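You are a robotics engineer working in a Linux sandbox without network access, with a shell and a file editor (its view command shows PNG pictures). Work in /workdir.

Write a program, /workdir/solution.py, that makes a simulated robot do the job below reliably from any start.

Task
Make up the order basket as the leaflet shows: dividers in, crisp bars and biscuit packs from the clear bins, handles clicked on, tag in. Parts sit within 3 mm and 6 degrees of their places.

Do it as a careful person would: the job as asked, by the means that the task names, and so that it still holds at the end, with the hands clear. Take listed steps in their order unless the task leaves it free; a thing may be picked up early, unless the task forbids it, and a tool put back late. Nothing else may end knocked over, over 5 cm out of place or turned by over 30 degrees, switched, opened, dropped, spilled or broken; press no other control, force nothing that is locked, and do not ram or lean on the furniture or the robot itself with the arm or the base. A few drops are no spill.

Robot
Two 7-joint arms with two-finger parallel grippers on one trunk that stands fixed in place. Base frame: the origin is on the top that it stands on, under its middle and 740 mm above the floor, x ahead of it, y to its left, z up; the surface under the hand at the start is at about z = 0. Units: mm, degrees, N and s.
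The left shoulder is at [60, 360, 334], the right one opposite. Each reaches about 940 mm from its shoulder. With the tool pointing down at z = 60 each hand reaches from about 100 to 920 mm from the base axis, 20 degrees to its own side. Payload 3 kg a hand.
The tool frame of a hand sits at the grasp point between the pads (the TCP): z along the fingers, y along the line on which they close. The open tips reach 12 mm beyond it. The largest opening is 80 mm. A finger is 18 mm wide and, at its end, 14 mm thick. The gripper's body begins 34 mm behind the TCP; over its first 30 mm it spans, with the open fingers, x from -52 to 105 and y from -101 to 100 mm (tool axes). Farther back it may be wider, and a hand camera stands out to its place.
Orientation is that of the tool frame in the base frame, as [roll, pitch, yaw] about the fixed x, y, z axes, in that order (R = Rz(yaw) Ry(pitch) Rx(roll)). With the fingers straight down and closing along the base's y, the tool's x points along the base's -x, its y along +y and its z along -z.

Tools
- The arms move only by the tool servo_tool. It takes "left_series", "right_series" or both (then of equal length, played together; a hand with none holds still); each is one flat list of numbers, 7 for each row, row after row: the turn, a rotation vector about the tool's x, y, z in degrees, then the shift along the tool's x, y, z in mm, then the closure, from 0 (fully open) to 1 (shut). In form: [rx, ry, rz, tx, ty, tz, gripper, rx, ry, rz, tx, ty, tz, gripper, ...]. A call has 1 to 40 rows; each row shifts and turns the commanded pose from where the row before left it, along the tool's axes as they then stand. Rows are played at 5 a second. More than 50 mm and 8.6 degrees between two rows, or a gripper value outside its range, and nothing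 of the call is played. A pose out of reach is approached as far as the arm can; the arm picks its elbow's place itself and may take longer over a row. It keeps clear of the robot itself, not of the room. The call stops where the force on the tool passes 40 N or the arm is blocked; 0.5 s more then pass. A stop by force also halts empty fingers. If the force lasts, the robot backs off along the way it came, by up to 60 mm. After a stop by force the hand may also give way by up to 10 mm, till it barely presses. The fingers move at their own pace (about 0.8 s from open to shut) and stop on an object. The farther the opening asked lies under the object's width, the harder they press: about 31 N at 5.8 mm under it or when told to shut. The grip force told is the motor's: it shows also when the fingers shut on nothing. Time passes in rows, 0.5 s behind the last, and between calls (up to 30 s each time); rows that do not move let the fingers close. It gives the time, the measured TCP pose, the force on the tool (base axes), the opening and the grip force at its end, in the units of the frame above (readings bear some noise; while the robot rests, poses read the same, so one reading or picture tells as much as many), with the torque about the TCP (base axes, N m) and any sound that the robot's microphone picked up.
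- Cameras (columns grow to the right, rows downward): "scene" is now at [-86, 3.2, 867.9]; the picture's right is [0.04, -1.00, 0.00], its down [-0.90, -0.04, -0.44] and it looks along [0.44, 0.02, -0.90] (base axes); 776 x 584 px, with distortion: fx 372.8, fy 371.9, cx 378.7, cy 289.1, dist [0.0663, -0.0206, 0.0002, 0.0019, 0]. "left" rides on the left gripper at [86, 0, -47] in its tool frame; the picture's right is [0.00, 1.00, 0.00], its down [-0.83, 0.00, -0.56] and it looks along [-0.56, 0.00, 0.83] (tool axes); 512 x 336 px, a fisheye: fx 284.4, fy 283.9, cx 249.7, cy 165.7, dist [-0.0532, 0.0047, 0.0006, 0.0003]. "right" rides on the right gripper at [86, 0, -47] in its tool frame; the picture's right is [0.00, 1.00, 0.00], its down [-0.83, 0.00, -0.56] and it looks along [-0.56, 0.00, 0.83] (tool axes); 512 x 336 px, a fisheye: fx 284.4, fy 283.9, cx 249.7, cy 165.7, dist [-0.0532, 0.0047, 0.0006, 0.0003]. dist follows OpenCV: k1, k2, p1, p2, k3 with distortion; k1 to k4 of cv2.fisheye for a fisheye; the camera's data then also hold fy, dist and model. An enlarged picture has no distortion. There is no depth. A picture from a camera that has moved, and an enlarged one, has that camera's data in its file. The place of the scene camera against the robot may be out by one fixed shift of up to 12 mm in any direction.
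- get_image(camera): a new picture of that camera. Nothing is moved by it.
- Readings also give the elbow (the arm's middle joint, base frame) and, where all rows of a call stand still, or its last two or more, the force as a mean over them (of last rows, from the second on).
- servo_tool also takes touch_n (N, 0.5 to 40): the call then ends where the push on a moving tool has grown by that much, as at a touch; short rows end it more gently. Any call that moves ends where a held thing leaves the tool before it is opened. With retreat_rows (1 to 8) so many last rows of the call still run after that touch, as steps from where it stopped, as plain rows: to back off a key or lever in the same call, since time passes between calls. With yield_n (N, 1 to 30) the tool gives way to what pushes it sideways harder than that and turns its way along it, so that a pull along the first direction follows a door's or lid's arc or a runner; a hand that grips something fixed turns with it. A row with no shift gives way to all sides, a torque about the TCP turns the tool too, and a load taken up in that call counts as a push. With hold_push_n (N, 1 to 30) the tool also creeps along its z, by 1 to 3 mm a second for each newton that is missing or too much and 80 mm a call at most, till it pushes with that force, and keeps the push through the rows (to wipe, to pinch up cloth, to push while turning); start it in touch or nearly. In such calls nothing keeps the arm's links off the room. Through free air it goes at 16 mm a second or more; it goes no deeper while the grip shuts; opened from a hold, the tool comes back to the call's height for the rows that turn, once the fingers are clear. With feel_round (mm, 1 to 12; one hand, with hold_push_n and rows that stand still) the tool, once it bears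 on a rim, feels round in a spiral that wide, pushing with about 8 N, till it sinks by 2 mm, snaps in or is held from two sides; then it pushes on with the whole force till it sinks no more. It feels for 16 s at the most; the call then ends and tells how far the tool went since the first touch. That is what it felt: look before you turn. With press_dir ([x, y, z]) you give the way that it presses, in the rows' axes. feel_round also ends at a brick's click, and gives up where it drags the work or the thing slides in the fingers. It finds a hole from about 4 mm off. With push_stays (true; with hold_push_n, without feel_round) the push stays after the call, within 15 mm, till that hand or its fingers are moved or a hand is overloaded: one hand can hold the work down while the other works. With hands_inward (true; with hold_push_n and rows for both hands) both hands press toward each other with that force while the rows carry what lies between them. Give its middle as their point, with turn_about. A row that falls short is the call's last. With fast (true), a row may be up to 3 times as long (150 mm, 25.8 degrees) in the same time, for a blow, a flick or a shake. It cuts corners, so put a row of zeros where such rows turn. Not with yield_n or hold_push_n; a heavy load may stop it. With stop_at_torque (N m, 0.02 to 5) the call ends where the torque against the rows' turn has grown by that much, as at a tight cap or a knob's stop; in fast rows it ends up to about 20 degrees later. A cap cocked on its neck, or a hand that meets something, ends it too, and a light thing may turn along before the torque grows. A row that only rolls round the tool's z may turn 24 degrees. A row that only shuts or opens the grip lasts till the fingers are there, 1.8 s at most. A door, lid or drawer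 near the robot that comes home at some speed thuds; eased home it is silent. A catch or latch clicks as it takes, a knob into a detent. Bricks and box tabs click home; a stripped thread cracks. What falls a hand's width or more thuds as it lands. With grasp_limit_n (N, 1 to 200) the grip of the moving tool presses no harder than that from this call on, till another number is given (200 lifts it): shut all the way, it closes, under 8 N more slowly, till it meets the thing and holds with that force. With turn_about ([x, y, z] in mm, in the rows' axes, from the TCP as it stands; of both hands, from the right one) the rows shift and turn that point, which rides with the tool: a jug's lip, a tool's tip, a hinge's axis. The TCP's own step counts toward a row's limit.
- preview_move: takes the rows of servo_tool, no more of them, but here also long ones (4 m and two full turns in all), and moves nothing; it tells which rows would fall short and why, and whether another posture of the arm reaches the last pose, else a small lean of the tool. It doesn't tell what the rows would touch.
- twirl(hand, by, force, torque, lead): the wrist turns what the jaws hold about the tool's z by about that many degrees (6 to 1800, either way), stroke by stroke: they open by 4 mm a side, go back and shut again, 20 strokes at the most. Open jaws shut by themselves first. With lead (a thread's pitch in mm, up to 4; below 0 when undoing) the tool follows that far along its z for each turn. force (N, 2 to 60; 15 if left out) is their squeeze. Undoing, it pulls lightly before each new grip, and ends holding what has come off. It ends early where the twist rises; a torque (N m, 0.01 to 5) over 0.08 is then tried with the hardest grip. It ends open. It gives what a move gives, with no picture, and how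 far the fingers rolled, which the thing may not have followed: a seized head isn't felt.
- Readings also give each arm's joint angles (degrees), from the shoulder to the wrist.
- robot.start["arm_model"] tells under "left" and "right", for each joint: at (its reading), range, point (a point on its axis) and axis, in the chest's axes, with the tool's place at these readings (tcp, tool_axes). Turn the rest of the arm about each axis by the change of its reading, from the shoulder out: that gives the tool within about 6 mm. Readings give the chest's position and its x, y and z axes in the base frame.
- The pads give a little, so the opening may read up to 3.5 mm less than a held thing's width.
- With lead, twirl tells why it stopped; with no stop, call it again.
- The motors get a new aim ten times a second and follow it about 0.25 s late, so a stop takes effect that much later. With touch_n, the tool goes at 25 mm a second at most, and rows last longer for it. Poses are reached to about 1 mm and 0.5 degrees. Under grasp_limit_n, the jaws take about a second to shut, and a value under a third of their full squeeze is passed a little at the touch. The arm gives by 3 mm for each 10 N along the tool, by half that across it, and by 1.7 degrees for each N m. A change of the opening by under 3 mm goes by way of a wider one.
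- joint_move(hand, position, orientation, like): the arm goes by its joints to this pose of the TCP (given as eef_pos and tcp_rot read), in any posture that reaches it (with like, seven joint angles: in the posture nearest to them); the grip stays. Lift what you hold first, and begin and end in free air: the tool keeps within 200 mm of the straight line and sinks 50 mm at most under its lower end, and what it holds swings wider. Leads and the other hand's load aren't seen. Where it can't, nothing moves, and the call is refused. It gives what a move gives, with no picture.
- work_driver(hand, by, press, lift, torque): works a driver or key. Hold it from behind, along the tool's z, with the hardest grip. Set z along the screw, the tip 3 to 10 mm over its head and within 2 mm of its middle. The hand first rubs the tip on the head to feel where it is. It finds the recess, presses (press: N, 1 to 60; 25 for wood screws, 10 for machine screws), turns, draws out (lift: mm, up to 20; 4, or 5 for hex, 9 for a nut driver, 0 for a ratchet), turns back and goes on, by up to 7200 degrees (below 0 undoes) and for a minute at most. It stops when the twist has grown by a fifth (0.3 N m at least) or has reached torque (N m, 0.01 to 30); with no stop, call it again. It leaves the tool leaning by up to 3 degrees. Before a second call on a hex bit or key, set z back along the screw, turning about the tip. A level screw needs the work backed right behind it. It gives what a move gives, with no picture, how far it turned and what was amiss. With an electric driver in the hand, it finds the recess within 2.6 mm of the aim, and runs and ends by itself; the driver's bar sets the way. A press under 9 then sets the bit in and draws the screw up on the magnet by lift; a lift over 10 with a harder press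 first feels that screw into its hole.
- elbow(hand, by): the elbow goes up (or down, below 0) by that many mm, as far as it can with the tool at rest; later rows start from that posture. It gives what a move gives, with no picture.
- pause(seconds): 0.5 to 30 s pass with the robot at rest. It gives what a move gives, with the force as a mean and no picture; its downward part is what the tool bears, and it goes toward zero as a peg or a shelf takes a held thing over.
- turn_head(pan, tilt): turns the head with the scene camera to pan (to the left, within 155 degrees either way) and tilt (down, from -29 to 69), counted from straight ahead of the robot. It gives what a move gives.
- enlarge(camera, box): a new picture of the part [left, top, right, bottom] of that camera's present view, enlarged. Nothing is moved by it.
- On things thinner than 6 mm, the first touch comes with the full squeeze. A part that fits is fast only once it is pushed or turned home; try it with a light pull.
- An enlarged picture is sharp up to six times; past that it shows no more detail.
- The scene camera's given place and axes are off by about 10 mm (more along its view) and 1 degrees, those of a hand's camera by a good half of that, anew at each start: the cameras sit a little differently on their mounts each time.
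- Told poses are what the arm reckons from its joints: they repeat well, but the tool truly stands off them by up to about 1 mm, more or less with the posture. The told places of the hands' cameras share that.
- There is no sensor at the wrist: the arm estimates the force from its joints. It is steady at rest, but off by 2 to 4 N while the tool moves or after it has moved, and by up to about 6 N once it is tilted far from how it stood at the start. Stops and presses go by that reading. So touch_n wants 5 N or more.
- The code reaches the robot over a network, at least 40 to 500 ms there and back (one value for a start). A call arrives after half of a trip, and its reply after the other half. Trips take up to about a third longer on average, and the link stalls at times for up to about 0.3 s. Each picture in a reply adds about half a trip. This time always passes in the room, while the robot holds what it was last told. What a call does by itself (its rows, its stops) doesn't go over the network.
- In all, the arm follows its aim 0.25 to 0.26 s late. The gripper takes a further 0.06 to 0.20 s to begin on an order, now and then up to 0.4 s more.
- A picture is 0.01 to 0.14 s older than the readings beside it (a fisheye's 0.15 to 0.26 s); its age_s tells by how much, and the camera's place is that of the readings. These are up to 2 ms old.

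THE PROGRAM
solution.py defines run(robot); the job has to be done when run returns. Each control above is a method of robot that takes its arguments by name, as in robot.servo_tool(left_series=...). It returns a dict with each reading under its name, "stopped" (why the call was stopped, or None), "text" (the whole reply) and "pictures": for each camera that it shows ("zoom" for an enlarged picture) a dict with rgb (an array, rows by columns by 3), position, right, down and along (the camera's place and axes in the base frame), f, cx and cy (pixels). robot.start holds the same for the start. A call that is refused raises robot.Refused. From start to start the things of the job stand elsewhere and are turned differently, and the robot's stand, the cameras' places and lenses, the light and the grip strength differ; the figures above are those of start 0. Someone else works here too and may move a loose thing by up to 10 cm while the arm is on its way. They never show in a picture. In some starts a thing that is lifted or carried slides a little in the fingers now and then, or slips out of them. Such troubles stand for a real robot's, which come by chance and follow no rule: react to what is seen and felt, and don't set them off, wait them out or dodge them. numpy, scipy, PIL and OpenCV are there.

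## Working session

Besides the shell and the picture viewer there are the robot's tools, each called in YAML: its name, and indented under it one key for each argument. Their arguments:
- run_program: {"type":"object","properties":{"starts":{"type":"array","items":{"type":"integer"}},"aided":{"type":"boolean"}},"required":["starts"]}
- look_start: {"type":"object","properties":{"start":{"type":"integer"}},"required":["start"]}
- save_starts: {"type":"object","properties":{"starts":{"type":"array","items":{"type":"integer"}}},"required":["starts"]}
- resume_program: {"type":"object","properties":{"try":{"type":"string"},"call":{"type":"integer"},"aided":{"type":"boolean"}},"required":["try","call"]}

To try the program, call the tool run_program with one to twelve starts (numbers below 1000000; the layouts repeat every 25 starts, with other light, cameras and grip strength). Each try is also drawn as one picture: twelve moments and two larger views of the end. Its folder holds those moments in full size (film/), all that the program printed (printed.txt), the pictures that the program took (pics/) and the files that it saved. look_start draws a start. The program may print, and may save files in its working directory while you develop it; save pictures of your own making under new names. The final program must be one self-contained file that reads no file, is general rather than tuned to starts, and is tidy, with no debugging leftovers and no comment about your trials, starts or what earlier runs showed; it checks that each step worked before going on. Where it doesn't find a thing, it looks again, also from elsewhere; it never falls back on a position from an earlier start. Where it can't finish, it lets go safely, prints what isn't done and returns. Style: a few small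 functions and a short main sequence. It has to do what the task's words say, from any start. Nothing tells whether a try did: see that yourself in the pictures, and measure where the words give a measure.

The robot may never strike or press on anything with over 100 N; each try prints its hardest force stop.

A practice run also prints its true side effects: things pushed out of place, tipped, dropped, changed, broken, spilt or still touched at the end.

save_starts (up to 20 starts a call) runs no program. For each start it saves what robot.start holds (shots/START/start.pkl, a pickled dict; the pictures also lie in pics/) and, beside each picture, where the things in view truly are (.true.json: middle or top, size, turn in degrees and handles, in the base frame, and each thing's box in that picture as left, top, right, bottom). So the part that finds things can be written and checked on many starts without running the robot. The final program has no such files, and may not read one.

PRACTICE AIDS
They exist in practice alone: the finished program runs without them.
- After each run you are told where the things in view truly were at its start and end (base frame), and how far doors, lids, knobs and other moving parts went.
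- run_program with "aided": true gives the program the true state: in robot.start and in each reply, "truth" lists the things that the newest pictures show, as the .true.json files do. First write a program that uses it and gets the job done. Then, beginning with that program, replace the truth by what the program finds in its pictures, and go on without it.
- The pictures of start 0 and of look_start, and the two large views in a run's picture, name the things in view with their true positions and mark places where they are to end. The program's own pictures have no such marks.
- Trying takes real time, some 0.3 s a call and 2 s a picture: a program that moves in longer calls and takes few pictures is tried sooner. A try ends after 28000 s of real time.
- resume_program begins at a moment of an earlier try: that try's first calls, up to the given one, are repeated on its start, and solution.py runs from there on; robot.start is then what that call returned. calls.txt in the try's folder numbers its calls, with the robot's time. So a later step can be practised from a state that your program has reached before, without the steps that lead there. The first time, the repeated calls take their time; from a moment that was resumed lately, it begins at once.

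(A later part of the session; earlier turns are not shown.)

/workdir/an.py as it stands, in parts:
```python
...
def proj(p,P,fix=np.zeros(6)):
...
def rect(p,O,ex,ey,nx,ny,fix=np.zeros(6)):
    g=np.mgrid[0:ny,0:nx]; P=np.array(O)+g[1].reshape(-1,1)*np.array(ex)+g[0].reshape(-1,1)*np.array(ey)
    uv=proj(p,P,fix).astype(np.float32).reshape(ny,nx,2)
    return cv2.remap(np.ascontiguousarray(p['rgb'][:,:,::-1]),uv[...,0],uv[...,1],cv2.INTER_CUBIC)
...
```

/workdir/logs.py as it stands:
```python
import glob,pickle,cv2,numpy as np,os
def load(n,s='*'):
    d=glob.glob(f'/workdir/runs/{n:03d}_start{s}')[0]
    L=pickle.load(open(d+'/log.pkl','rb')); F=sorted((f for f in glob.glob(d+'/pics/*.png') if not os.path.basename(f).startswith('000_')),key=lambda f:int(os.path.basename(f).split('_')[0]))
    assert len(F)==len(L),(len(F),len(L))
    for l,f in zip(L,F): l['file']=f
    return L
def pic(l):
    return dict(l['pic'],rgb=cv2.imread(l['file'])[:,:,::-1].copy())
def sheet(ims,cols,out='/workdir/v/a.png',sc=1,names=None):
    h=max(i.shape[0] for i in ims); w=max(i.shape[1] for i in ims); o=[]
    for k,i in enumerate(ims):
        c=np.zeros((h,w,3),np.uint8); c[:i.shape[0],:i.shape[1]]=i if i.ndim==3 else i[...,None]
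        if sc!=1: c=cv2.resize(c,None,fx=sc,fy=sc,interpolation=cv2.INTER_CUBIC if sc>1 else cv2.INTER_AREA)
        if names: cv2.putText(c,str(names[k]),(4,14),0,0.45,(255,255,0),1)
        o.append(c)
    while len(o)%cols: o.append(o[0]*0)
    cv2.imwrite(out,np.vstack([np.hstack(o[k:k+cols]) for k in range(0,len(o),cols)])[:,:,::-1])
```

View /workdir/v/a.png

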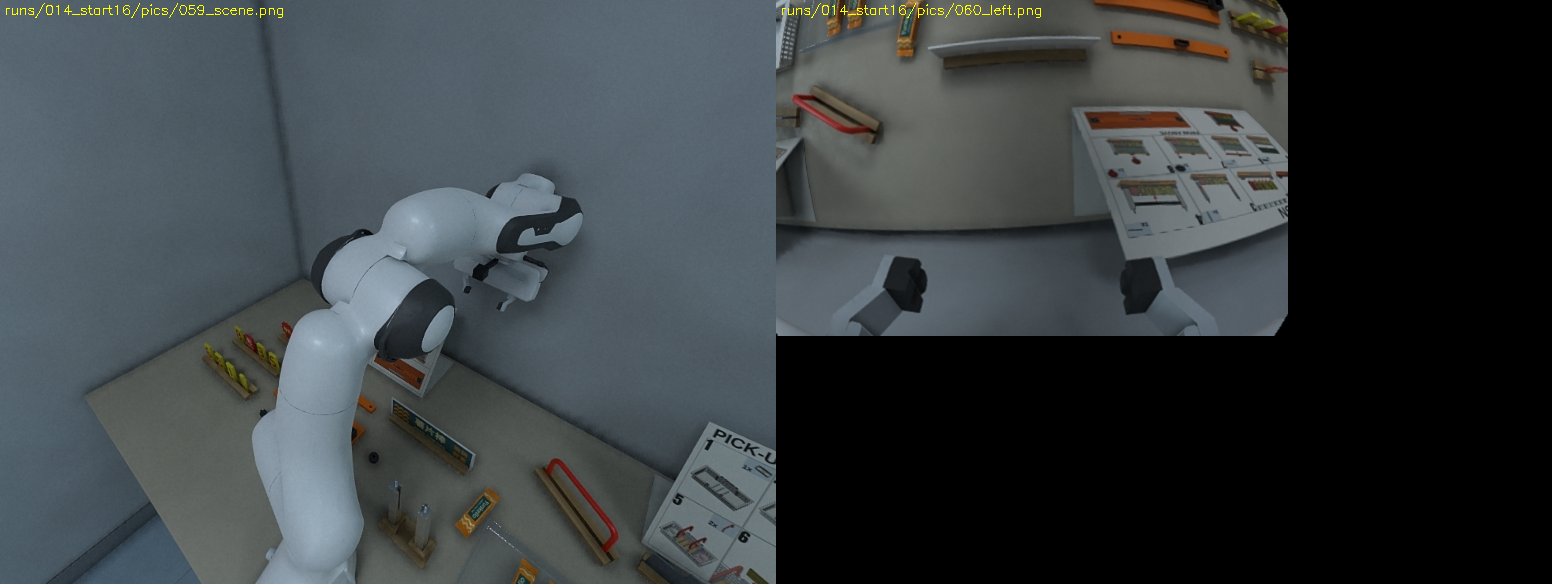

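```bash
cd /workdir; cat > t4.py <<'E'
from logs import *
from an import *
import json,sys
ims=[];names=[]
for s in range(25):
    st=pickle.load(open(f'shots/{s}/start.pkl','rb')); p=st['pictures']['scene']
    k=8
    im=rect(p,(1100,1500,0),(0,-k,0),(-k,0,0),3000//k,1400//k)[:,:,::-1].copy()
    for x in (700,800,900,1000): cv2.line(im,(0,(1100-x)//k),(12,(1100-x)//k),(255,255,0),1); cv2.line(im,(360,(1100-x)//k),(375,(1100-x)//k),(255,255,0),1); cv2.line(im,(182,(1100-x)//k),(192,(1100-x)//k),(255,255,0),1)
    for y in (-1000,0,1000): cv2.line(im,((1500-y)//k,1100//k-5),((1500-y)//k,1100//k+5),(255,0,0),1)
    ims.append(im); names.append(s)
os.system('rm -f v/a.png')
sheet(ims,4,names=names)
E
python3 t4.py
```

```text
(no output)
```

View /workdir/v/a.png

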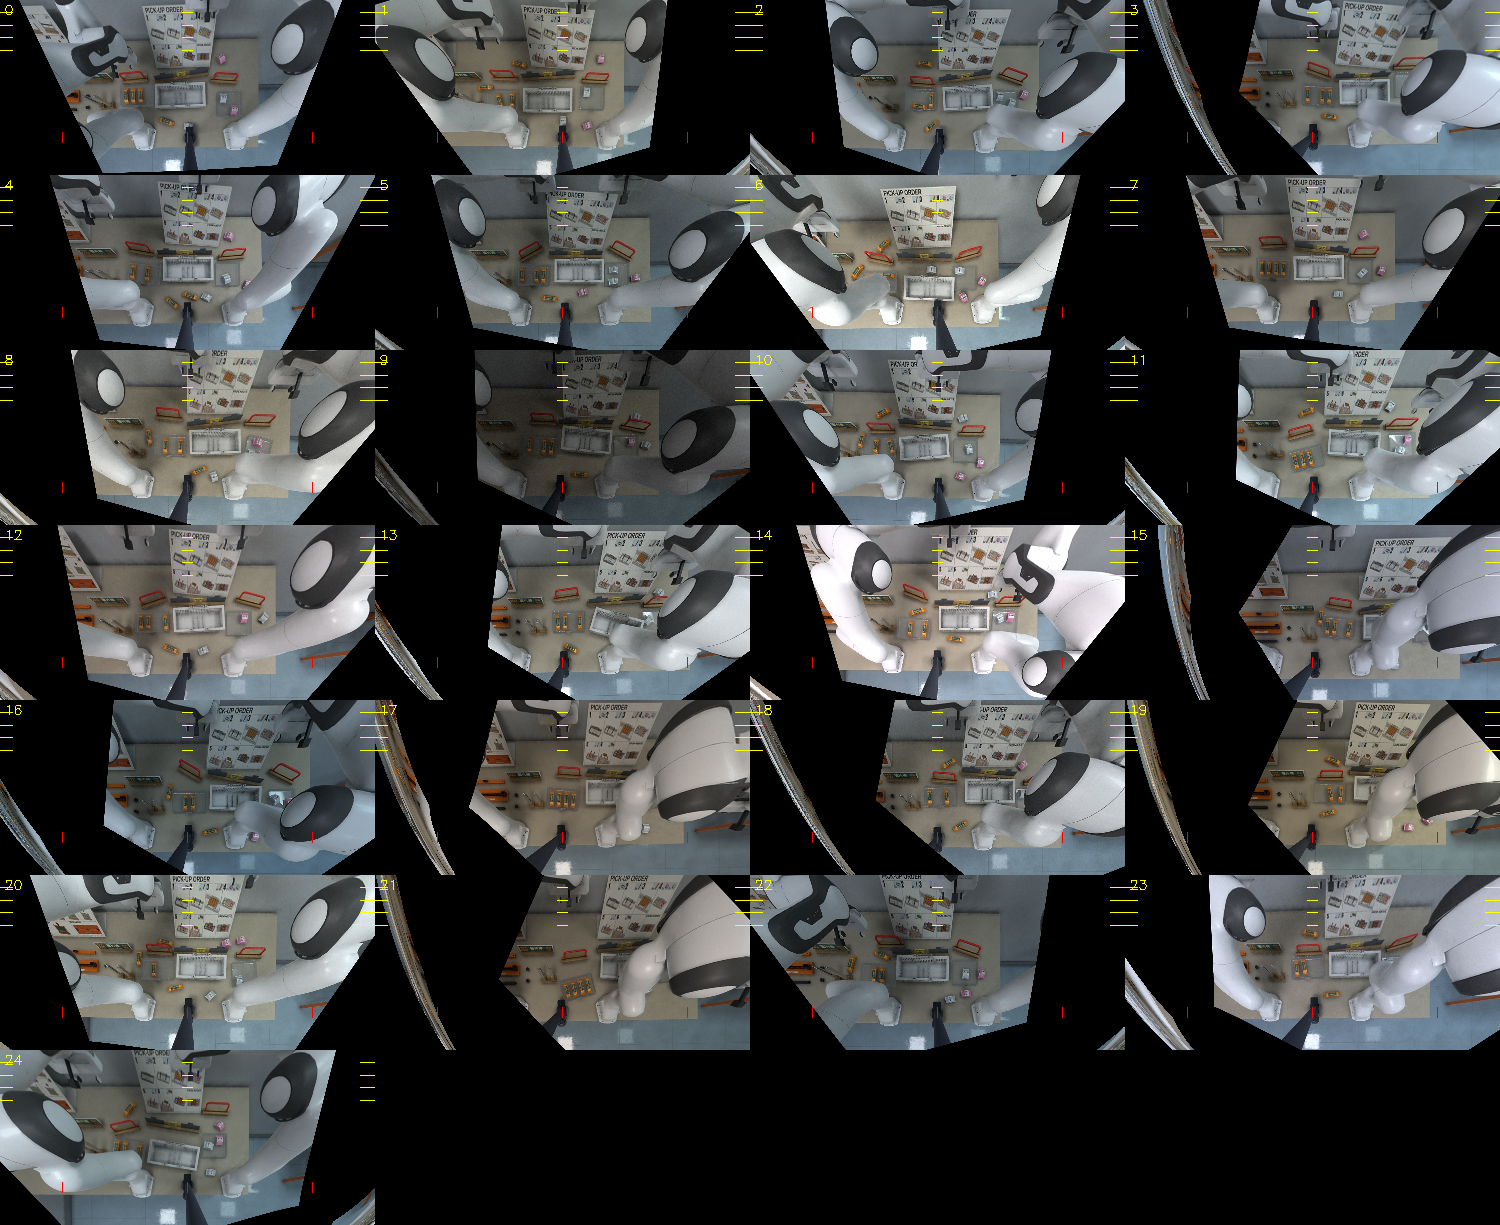

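```bash
cd /workdir; cat > t4.py <<'E'
from logs import *
from an import *
import json,sys
for s in range(25):
    st=pickle.load(open(f'shots/{s}/start.pkl','rb')); p=st['pictures']['scene']
    im=rect(p,(900,900,0),(0,-4,0),(-2,0,0),1800//4,125)[:,:,::-1].astype(float)+5
    c=cv2.GaussianBlur(np.log(im[...,0])-np.log(im[...,2]),(0,0),2)
    g=np.diff(c,axis=0); g=cv2.blur(g,(15,1)); i=g.argmax(0); ok=(g.max(0)>0.008)&(g.max(0)<0.04)
    h=np.bincount(i[ok],minlength=125); h=np.convolve(h,np.ones(5),'same')
    L=[t for t in json.load(open(f'shots/{s}/pics/000_scene.true.json'))['things'] if t['name'] in('leaflet','small order basket')]
    print(s,900-2*h.argmax()-1,h.max(),[(t['centre'][:2],t['yaw'],t['size']) for t in L][1:],st['left_eef_pos'],st['right_eef_pos'])
p=json.load(open('runs/014_start16/pics/059_scene.json')); print(p)
p=dict(p,rgb=cv2.imread('runs/014_start16/pics/059_scene.png')[:,:,::-1])
E
python3 t4.py
```

```text
0 793 95.0 [([660.0, 51.0], -89.0, [420.0, 193.0, 265.0])] [381.5, 372.7, 263.8] [605.0, -80.6, 308.7]
1 777 219.0 [([656.0, 38.0], -94.0, [420.0, 193.0, 265.0])] [509.1, 411.4, 278.3] [678.6, -70.3, 287.2]
2 743 204.0 [([674.0, -195.0], -90.0, [420.0, 193.0, 265.0])] [583.0, -38.1, 318.5] [436.4, -536.7, 355.4]
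3 797 147.0 [([649.0, -389.0], -96.0, [420.0, 193.0, 265.0])] [539.9, -41.5, 263.2] [446.4, -489.6, 364.6]
4 767 203.0 [([648.0, -42.0], -94.0, [420.0, 193.0, 265.0])] [495.0, 454.2, 291.6] [655.7, -62.1, 280.9]
5 751 135.0 [([626.0, -96.0], -95.0, [420.0, 193.0, 265.0])] [634.0, 144.8, 279.6] [545.4, -256.2, 351.6]
6 739 142.0 [] [374.8, 566.5, 306.6] [694.5, -360.1, 305.3]
7 787 148.0 [([661.0, -55.0], -92.0, [420.0, 193.0, 265.0])] [507.5, 305.6, 342.8] [563.4, -271.2, 358.3]
8 811 121.0 [([674.0, -195.0], -90.0, [420.0, 193.0, 265.0])] [606.3, -11.2, 267.2] [475.6, -474.3, 305.3]
9 795 162.0 [([656.0, -230.0], -87.0, [420.0, 193.0, 265.0])] [627.3, 16.2, 276.8] [489.5, -368.5, 353.8]
10 767 114.0 [([659.0, 101.0], -90.0, [420.0, 193.0, 265.0])] [472.1, 478.1, 359.2] [532.0, 15.7, 309.8]
11 801 224.0 [] [552.9, -85.5, 280.4] [387.5, -580.4, 272.9]
12 785 227.0 [([640.0, -110.0], -96.0, [420.0, 193.0, 265.0])] [558.8, 233.1, 333.6] [587.1, -246.2, 310.9]
13 771 111.0 [([646.0, -461.0], -92.0, [420.0, 193.0, 265.0])] [546.0, -110.3, 311.1] [416.9, -529.1, 307.9]
14 797 104.0 [([668.0, -209.0], -90.0, [420.0, 193.0, 265.0])] [630.2, -59.9, 283.3] [367.8, -386.4, 285.1]
15 721 159.0 [] [550.8, -96.9, 341.0] [68.8, -779.5, 288.2]
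16 757 216.0 [([624.0, -345.0], -90.0, [420.0, 193.0, 265.0])] [557.6, -48.2, 270.9] [407.5, -463.9, 363.8]
17 783 142.0 [] [565.4, -10.6, 281.2] [68.7, -779.8, 353.8]
18 775 200.0 [([674.0, -395.0], -90.0, [420.0, 193.0, 265.0])] [549.3, -109.4, 338.3] [449.3, -535.3, 364.3]
19 795 137.0 [] [576.2, -71.1, 288.4] [68.6, -779.4, 305.8]
20 803 140.0 [([674.0, -95.0], -90.0, [420.0, 193.0, 265.0])] [473.1, 222.1, 318.7] [585.7, -252.9, 348.3]
21 799 155.0 [] [581.5, -58.8, 270.5] [68.6, -779.8, 340.5]
22 799 97.0 [([674.0, 105.0], -90.0, [420.0, 193.0, 265.0])] [356.0, 414.4, 309.6] [555.5, -69.4, 304.5]
23 815 73.0 [([665.0, -288.0], -88.0, [420.0, 193.0, 265.0])] [603.6, -91.6, 302.4] [192.6, -757.9, 266.9]
24 811 132.0 [([674.0, 105.0], -90.0, [420.0, 193.0, 265.0])] [471.5, 479.1, 346.4] [574.8, -8.0, 282.1]
{'position': [-75.6, 71.0, 915.5], 'right': [0.6437, -0.7653, 0.0], 'down': [-0.4384, -0.3687, -0.8197], 'along': [0.6273, 0.5276, -0.5728], 'f': 351.1, 'cx': 378.7, 'cy': 289.1, 'fy': 350.3, 'dist': [0.0663, -0.0206, 0.0002, 0.0019, 0], 'model': 'radial', 'age_s': 0.028}
```

```bash
cd /workdir; cat > t4.py <<'E'
from logs import *
from an import *
import json,sys
p=json.load(open('runs/014_start16/pics/059_scene.json'))
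def back(p,uv,z=0):
    return least_squares(lambda x:proj(p,[x[0],x[1],z])[0]-uv,[500,500]).x
print(back(p,(303,278)),back(p,(86,396)),back(p,(500,385)),back(p,(600,440)), back(p,(60,585),-740), back(p,(160,512),-740))
st=pickle.load(open(f'shots/16/start.pkl','rb')); p=st['pictures']['scene']
E
python3 t4.py; python3 - <<'E'
import json
for s in range(25):
    T=[]
    for ss in (s,s+25):
        for c in ('scene','left','right'):
            try: T+=json.load(open(f'/workdir/shots/{ss}/pics/000_{c}.true.json'))['things']
            except: pass
    print(s,{t['name']:t['centre'][:2] for t in T if t['name'] in('name board','leaflet','small order basket')})
E
```

```text
[ 765.82371311 1249.4648239 ] [ -99.6252688  1236.17308758] [763.66492102 263.86132228] [761.86458051 -21.6640679 ] [-456.84015263 1273.0790217 ] [-121.63624321 1243.78757671]
0 {'small order basket': [317.0, 69.0], 'leaflet': [660.0, 51.0]}
1 {'small order basket': [278.0, 114.0], 'leaflet': [656.0, 38.0]}
2 {'small order basket': [320.0, -208.0], 'leaflet': [674.0, -195.0]}
3 {'small order basket': [322.0, -380.0], 'leaflet': [649.0, -389.0]}
4 {'small order basket': [332.0, -6.0], 'leaflet': [648.0, -43.0]}
5 {'small order basket': [322.0, -109.0], 'leaflet': [626.0, -96.0]}
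6 {'small order basket': [172.0, 61.0]}
7 {'small order basket': [322.0, -36.0], 'leaflet': [661.0, -55.0]}
8 {'small order basket': [330.0, -193.0], 'leaflet': [674.0, -195.0]}
9 {'small order basket': [344.0, -195.0], 'leaflet': [656.0, -230.0]}
10 {'small order basket': [310.0, 112.0], 'leaflet': [659.0, 101.0]}
11 {'small order basket': [323.0, -288.0], 'leaflet': [666.0, -284.0]}
12 {'small order basket': [330.0, -87.0], 'leaflet': [640.0, -109.0]}
13 {'small order basket': [269.0, -394.0], 'leaflet': [646.0, -461.0]}
14 {'small order basket': [320.0, -195.0], 'leaflet': [668.0, -209.0]}
15 {'small order basket': [270.0, -545.0]}
16 {'small order basket': [279.0, -339.0], 'leaflet': [624.0, -345.0]}
17 {'small order basket': [325.0, -373.0]}
18 {'small order basket': [354.0, -392.0], 'leaflet': [674.0, -395.0]}
19 {'small order basket': [352.0, -506.0], 'name board': [475.0, 185.0]}
20 {'small order basket': [322.0, -89.0], 'leaflet': [674.0, -95.0]}
21 {'small order basket': [326.0, -478.0], 'name board': [475.0, 185.0]}
22 {'small order basket': [321.0, 101.0], 'leaflet': [674.0, 105.0]}
23 {'small order basket': [325.0, -295.0], 'leaflet': [665.0, -288.0]}
24 {'small order basket': [223.0, 102.0], 'leaflet': [674.0, 105.0]}
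```

```bash
cd /workdir; cat > t4.py <<'E'
from logs import *
L=load(11)
print([(i,l['tag']) for i,l in enumerate(L)])
os.system('rm -f v/a.png')
sel=[i for i,l in enumerate(L) if l['tag'].split()[-1] in('divider','handle','tag')]
sel=sel[:4]+sel[-8:]
sheet([pic(L[i])['rgb'] for i in sel],4,names=[str(i)+' '+L[i]['tag'] for i in sel],sc=0.9)
sel=[i for i,l in enumerate(L) if l['tag'].split()[-1] in('bar','milk','peach')]
sheet([pic(L[i])['rgb'] for i in sel[8:12]+sel[16:20]+sel[-4:]],4,names=[str(i)+' '+L[i]['tag'] for i in sel[8:12]+sel[16:20]+sel[-4:]],sc=0.9,out='v/b.png')
E
python3 t4.py
```

```text
[(0, 'survey'), (1, 'pick divider'), (2, 'put divider'), (3, 'putlow divider'), (4, 'check divider'), (5, 'pick divider'), (6, 'put divider'), (7, 'putlow divider'), (8, 'check divider'), (9, 'pick bar'), (10, 'put bar'), (11, 'putlow bar'), (12, 'check bar'), (13, 'trouble'), (14, 'trouble'), (15, 'trouble'), (16, 'trouble'), (17, 'trouble'), (18, 'trouble'), (19, 'trouble'), (20, 'trouble'), (21, 'trouble'), (22, 'trouble'), (23, 'trouble'), (24, 'trouble'), (25, 'trouble'), (26, 'trouble'), (27, 'trouble'), (28, 'trouble'), (29, 'trouble'), (30, 'trouble'), (31, 'trouble'), (32, 'trouble'), (33, 'trouble'), (34, 'trouble'), (35, 'trouble'), (36, 'trouble'), (37, 'trouble'), (38, 'trouble'), (39, 'trouble'), (40, 'trouble'), (41, 'trouble'), (42, 'trouble'), (43, 'pick peach'), (44, 'put peach'), (45, 'putlow peach'), (46, 'check peach'), (47, 'pick peach'), (48, 'put peach'), (49, 'putlow peach'), (50, 'check peach'), (51, 'pick handle'), (52, 'put handle'), (53, 'putlow handle'), (54, 'check handle'), (55, 'pick handle'), (56, 'put handle'), (57, 'putlow handle'), (58, 'check handle'), (59, 'pick tag'), (60, 'put tag'), (61, 'putlow tag'), (62, 'check tag'), (63, 'end')]
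```

View /workdir/v/a.png

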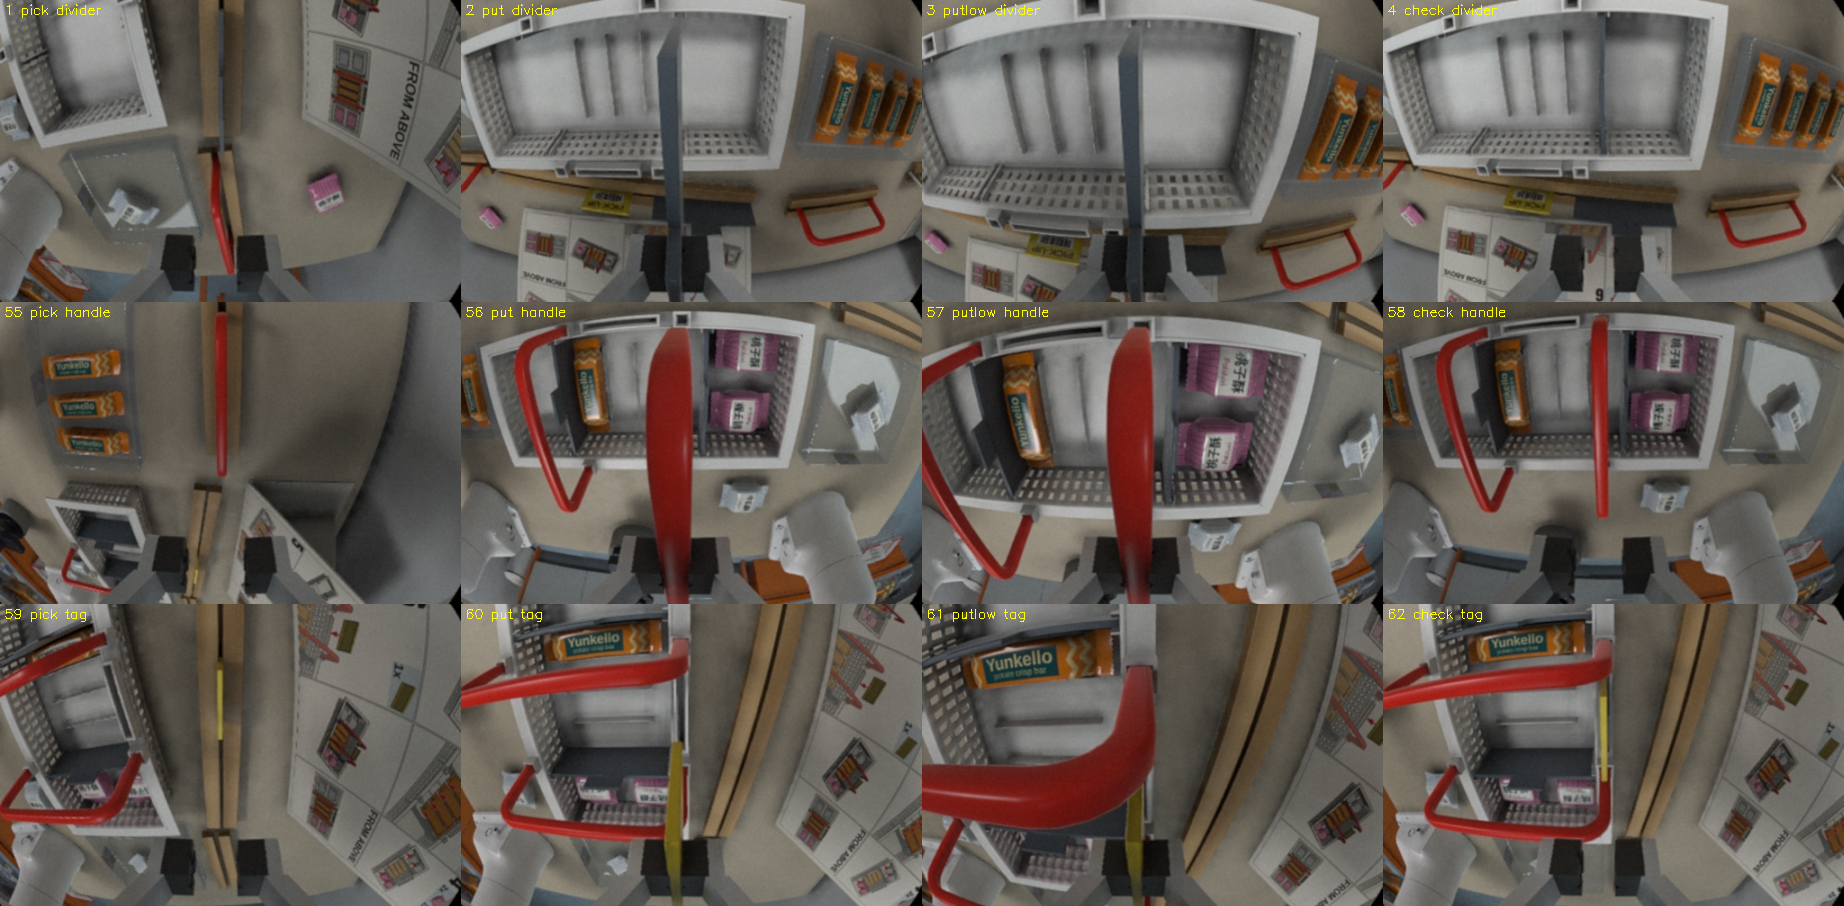

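View /workdir/v/b.png

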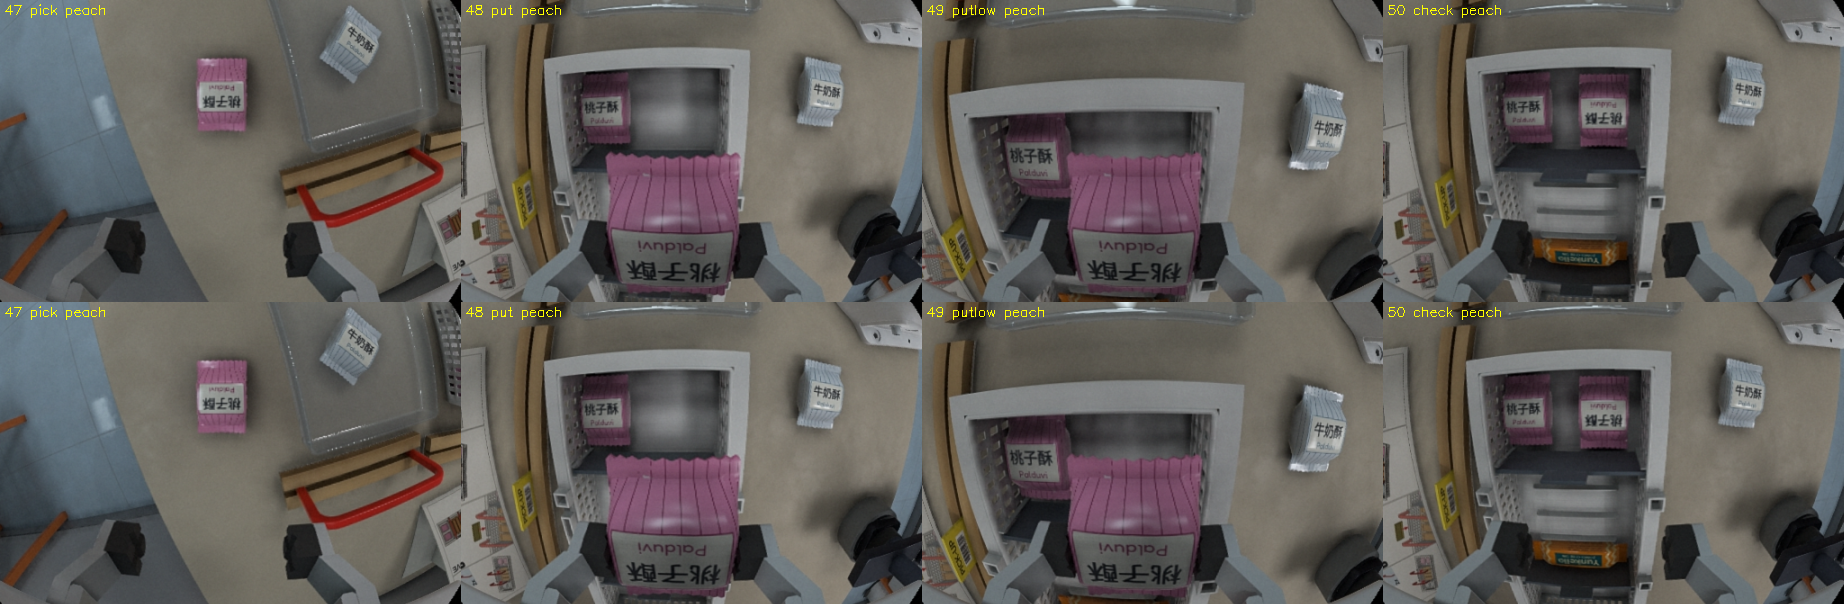

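```bash
cd /workdir; python3 gaps.py; cat > t4.py <<'E'
from logs import *
from an import *
os.system('rm -f v/a.png')
ims=[]
for s in (9,20,16):
    L=load(13,s); t=[t for l in L for t in l['truth'] if t['name']=='leaflet'][0]
    a=np.radians(t['yaw']); ex=np.array([np.cos(a),np.sin(a),0]); ey=np.array([-np.sin(a),np.cos(a),0]); up=ey*np.sin(np.radians(27))+np.array([0,0,1])*np.cos(np.radians(27))
    O=np.array([*t['centre'][:2],0])-96*ey
    for i in (0,6,7):
        ims.append(rect(pic(L[i]),O-260*ex+340*up,ex,-up,520,380)[:,:,::-1])
sheet(ims,3)
E
python3 t4.py
```

```text
0 [1, 2, 4, 2, 2, 2, 1] ['bar-l order basket -4', 'peach-leaflet -5']
1 [1, 2, 4, 2, 2, 2, 1] ['bar-clip-on handle 7', 'bar-l order basket 1', 'milk-l order basket 2']
2 [1, 2, 4, 2, 2, 2, 1] ['bar-l order basket -8', 'milk-l order basket -13']
3 [1, 2, 4, 2, 2, 2, 1] ['bar-l order basket -14']
4 [1, 2, 4, 2, 2, 2, 1] ['bar-l order basket 2', 'milk-l order basket 15']
5 [1, 2, 4, 2, 2, 2, 1] ['bar-l order basket -11', 'peach-l order basket -17']
6 [1, 2, 4, 2, 2, 2, 1] ['bar-clip-on handle 1', 'bar- crisp bar bin 11', 'milk-l order basket -17', 'milk-pick-up tag 12', 'milk-clip-on handle -7', 'peach-l order basket -7']
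7 [1, 2, 4, 2, 2, 2, 1] ['bar-l order basket -14', 'milk-l order basket -4']
8 [1, 2, 4, 2, 2, 2, 1] ['bar-l order basket 10', 'bar-l order basket -14', 'milk-l order basket -4', 'milk-h biscuit pack 12', 'peach-k biscuit pack 12', 'peach-k biscuit pack 14']
9 [1, 2, 4, 2, 2, 2, 1] ['bar-l order basket -14', 'milk-clip-on handle -17']
10 [1, 2, 4, 2, 2, 2, 1] ['bar-l order basket -14']
11 [1, 2, 4, 2, 2, 2, 1] ['milk-leaflet -7', 'milk-h biscuit pack 11', 'peach-scuit pack bin 13']
12 [1, 2, 4, 2, 1, 2, 1] ['bar-l order basket -14']
13 [1, 2, 4, 2, 1, 2, 1] ['bar-l order basket -12', 'milk-clip-on handle 2']
14 [1, 2, 4, 2, 2, 2, 1] ['bar-l order basket -18', 'bar-l order basket 11', 'milk-clip-on handle 11', 'milk-leaflet -25', 'milk- handle holder 12', 'milk-l order basket 5', 'peach-scuit pack bin 8', 'peach-k biscuit pack 10']
15 [1, 2, 4, 2, 2, 2, 1] ['bar-l order basket -4', 'milk-l order basket -13', 'peach-scuit pack bin 8']
16 [1, 2, 4, 2, 2, 2, 1] []
17 [1, 2, 4, 2, 2, 2, 1] ['bar-l order basket -9', 'peach-l order basket 4']
18 [1, 2, 4, 1, 2, 2, 1] ['milk-l order basket -11', 'peach-leaflet -11']
19 [1, 2, 4, 2, 2, 2, 1] ['bar-l order basket -7', 'milk-l order basket -13']
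20 [1, 2, 4, 2, 2, 2, 1] ['bar-clip-on handle -22', 'bar-l order basket 9', 'peach-leaflet -49', 'peach-clip-on handle 6']
21 [1, 2, 4, 2, 2, 2, 1] ['bar-l order basket 2', 'milk-l order basket -17']
22 [1, 2, 4, 2, 2, 2, 1] ['bar-clip-on handle -21', 'handle-leaflet 2']
23 [1, 2, 4, 2, 2, 2, 1] ['milk-l order basket -13', 'peach-scuit pack bin 1']
24 [1, 2, 4, 2, 2, 2, 1] ['bar-l order basket -10', 'peach-clip-on handle 12']
('basket divider', (142.0, 4.0, 76.0))
('clip-on handle', (10.0, 172.0, 90.0))
('crisp bar', (30.0, 125.0, 28.0))
('divider holder', (420.0, 44.0, 20.0))
('grooved post', (20.0, 20.0, 184.0))
('leaflet', (420.0, 193.0, 265.0))
('left handle holder', (200.0, 44.0, 20.0))
('low biscuit pack bin', (190.0, 185.0, 36.0))
('low crisp bar bin', (255.0, 160.0, 36.0))
('milk biscuit pack', (47.0, 73.0, 30.0))
('name board', (256.0, 4.0, 72.0))
('peach biscuit pack', (47.0, 73.0, 30.0))
('pick-up tag', (66.0, 4.0, 52.0))
('right handle holder', (200.0, 44.0, 20.0))
('small order basket', (372.0, 177.0, 78.0))Traceback (most recent call last):
  File "/workdir/t4.py", line 6, in <module>
    L=load(13,s); t=[t for l in L for t in l['truth'] if t['name']=='leaflet'][0]
TypeError: load() takes 1 positional argument but 2 were given
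```

View /workdir/v/a.png

```text
The path /workdir/v/a.png does not exist. Please provide a valid path.
```

```bash
cd /workdir; sed -i 's/^from logs import \*$/from an import */; 2s/.*/from logs import */' t4.py; python3 t4.py
```

```text
(no output)
```

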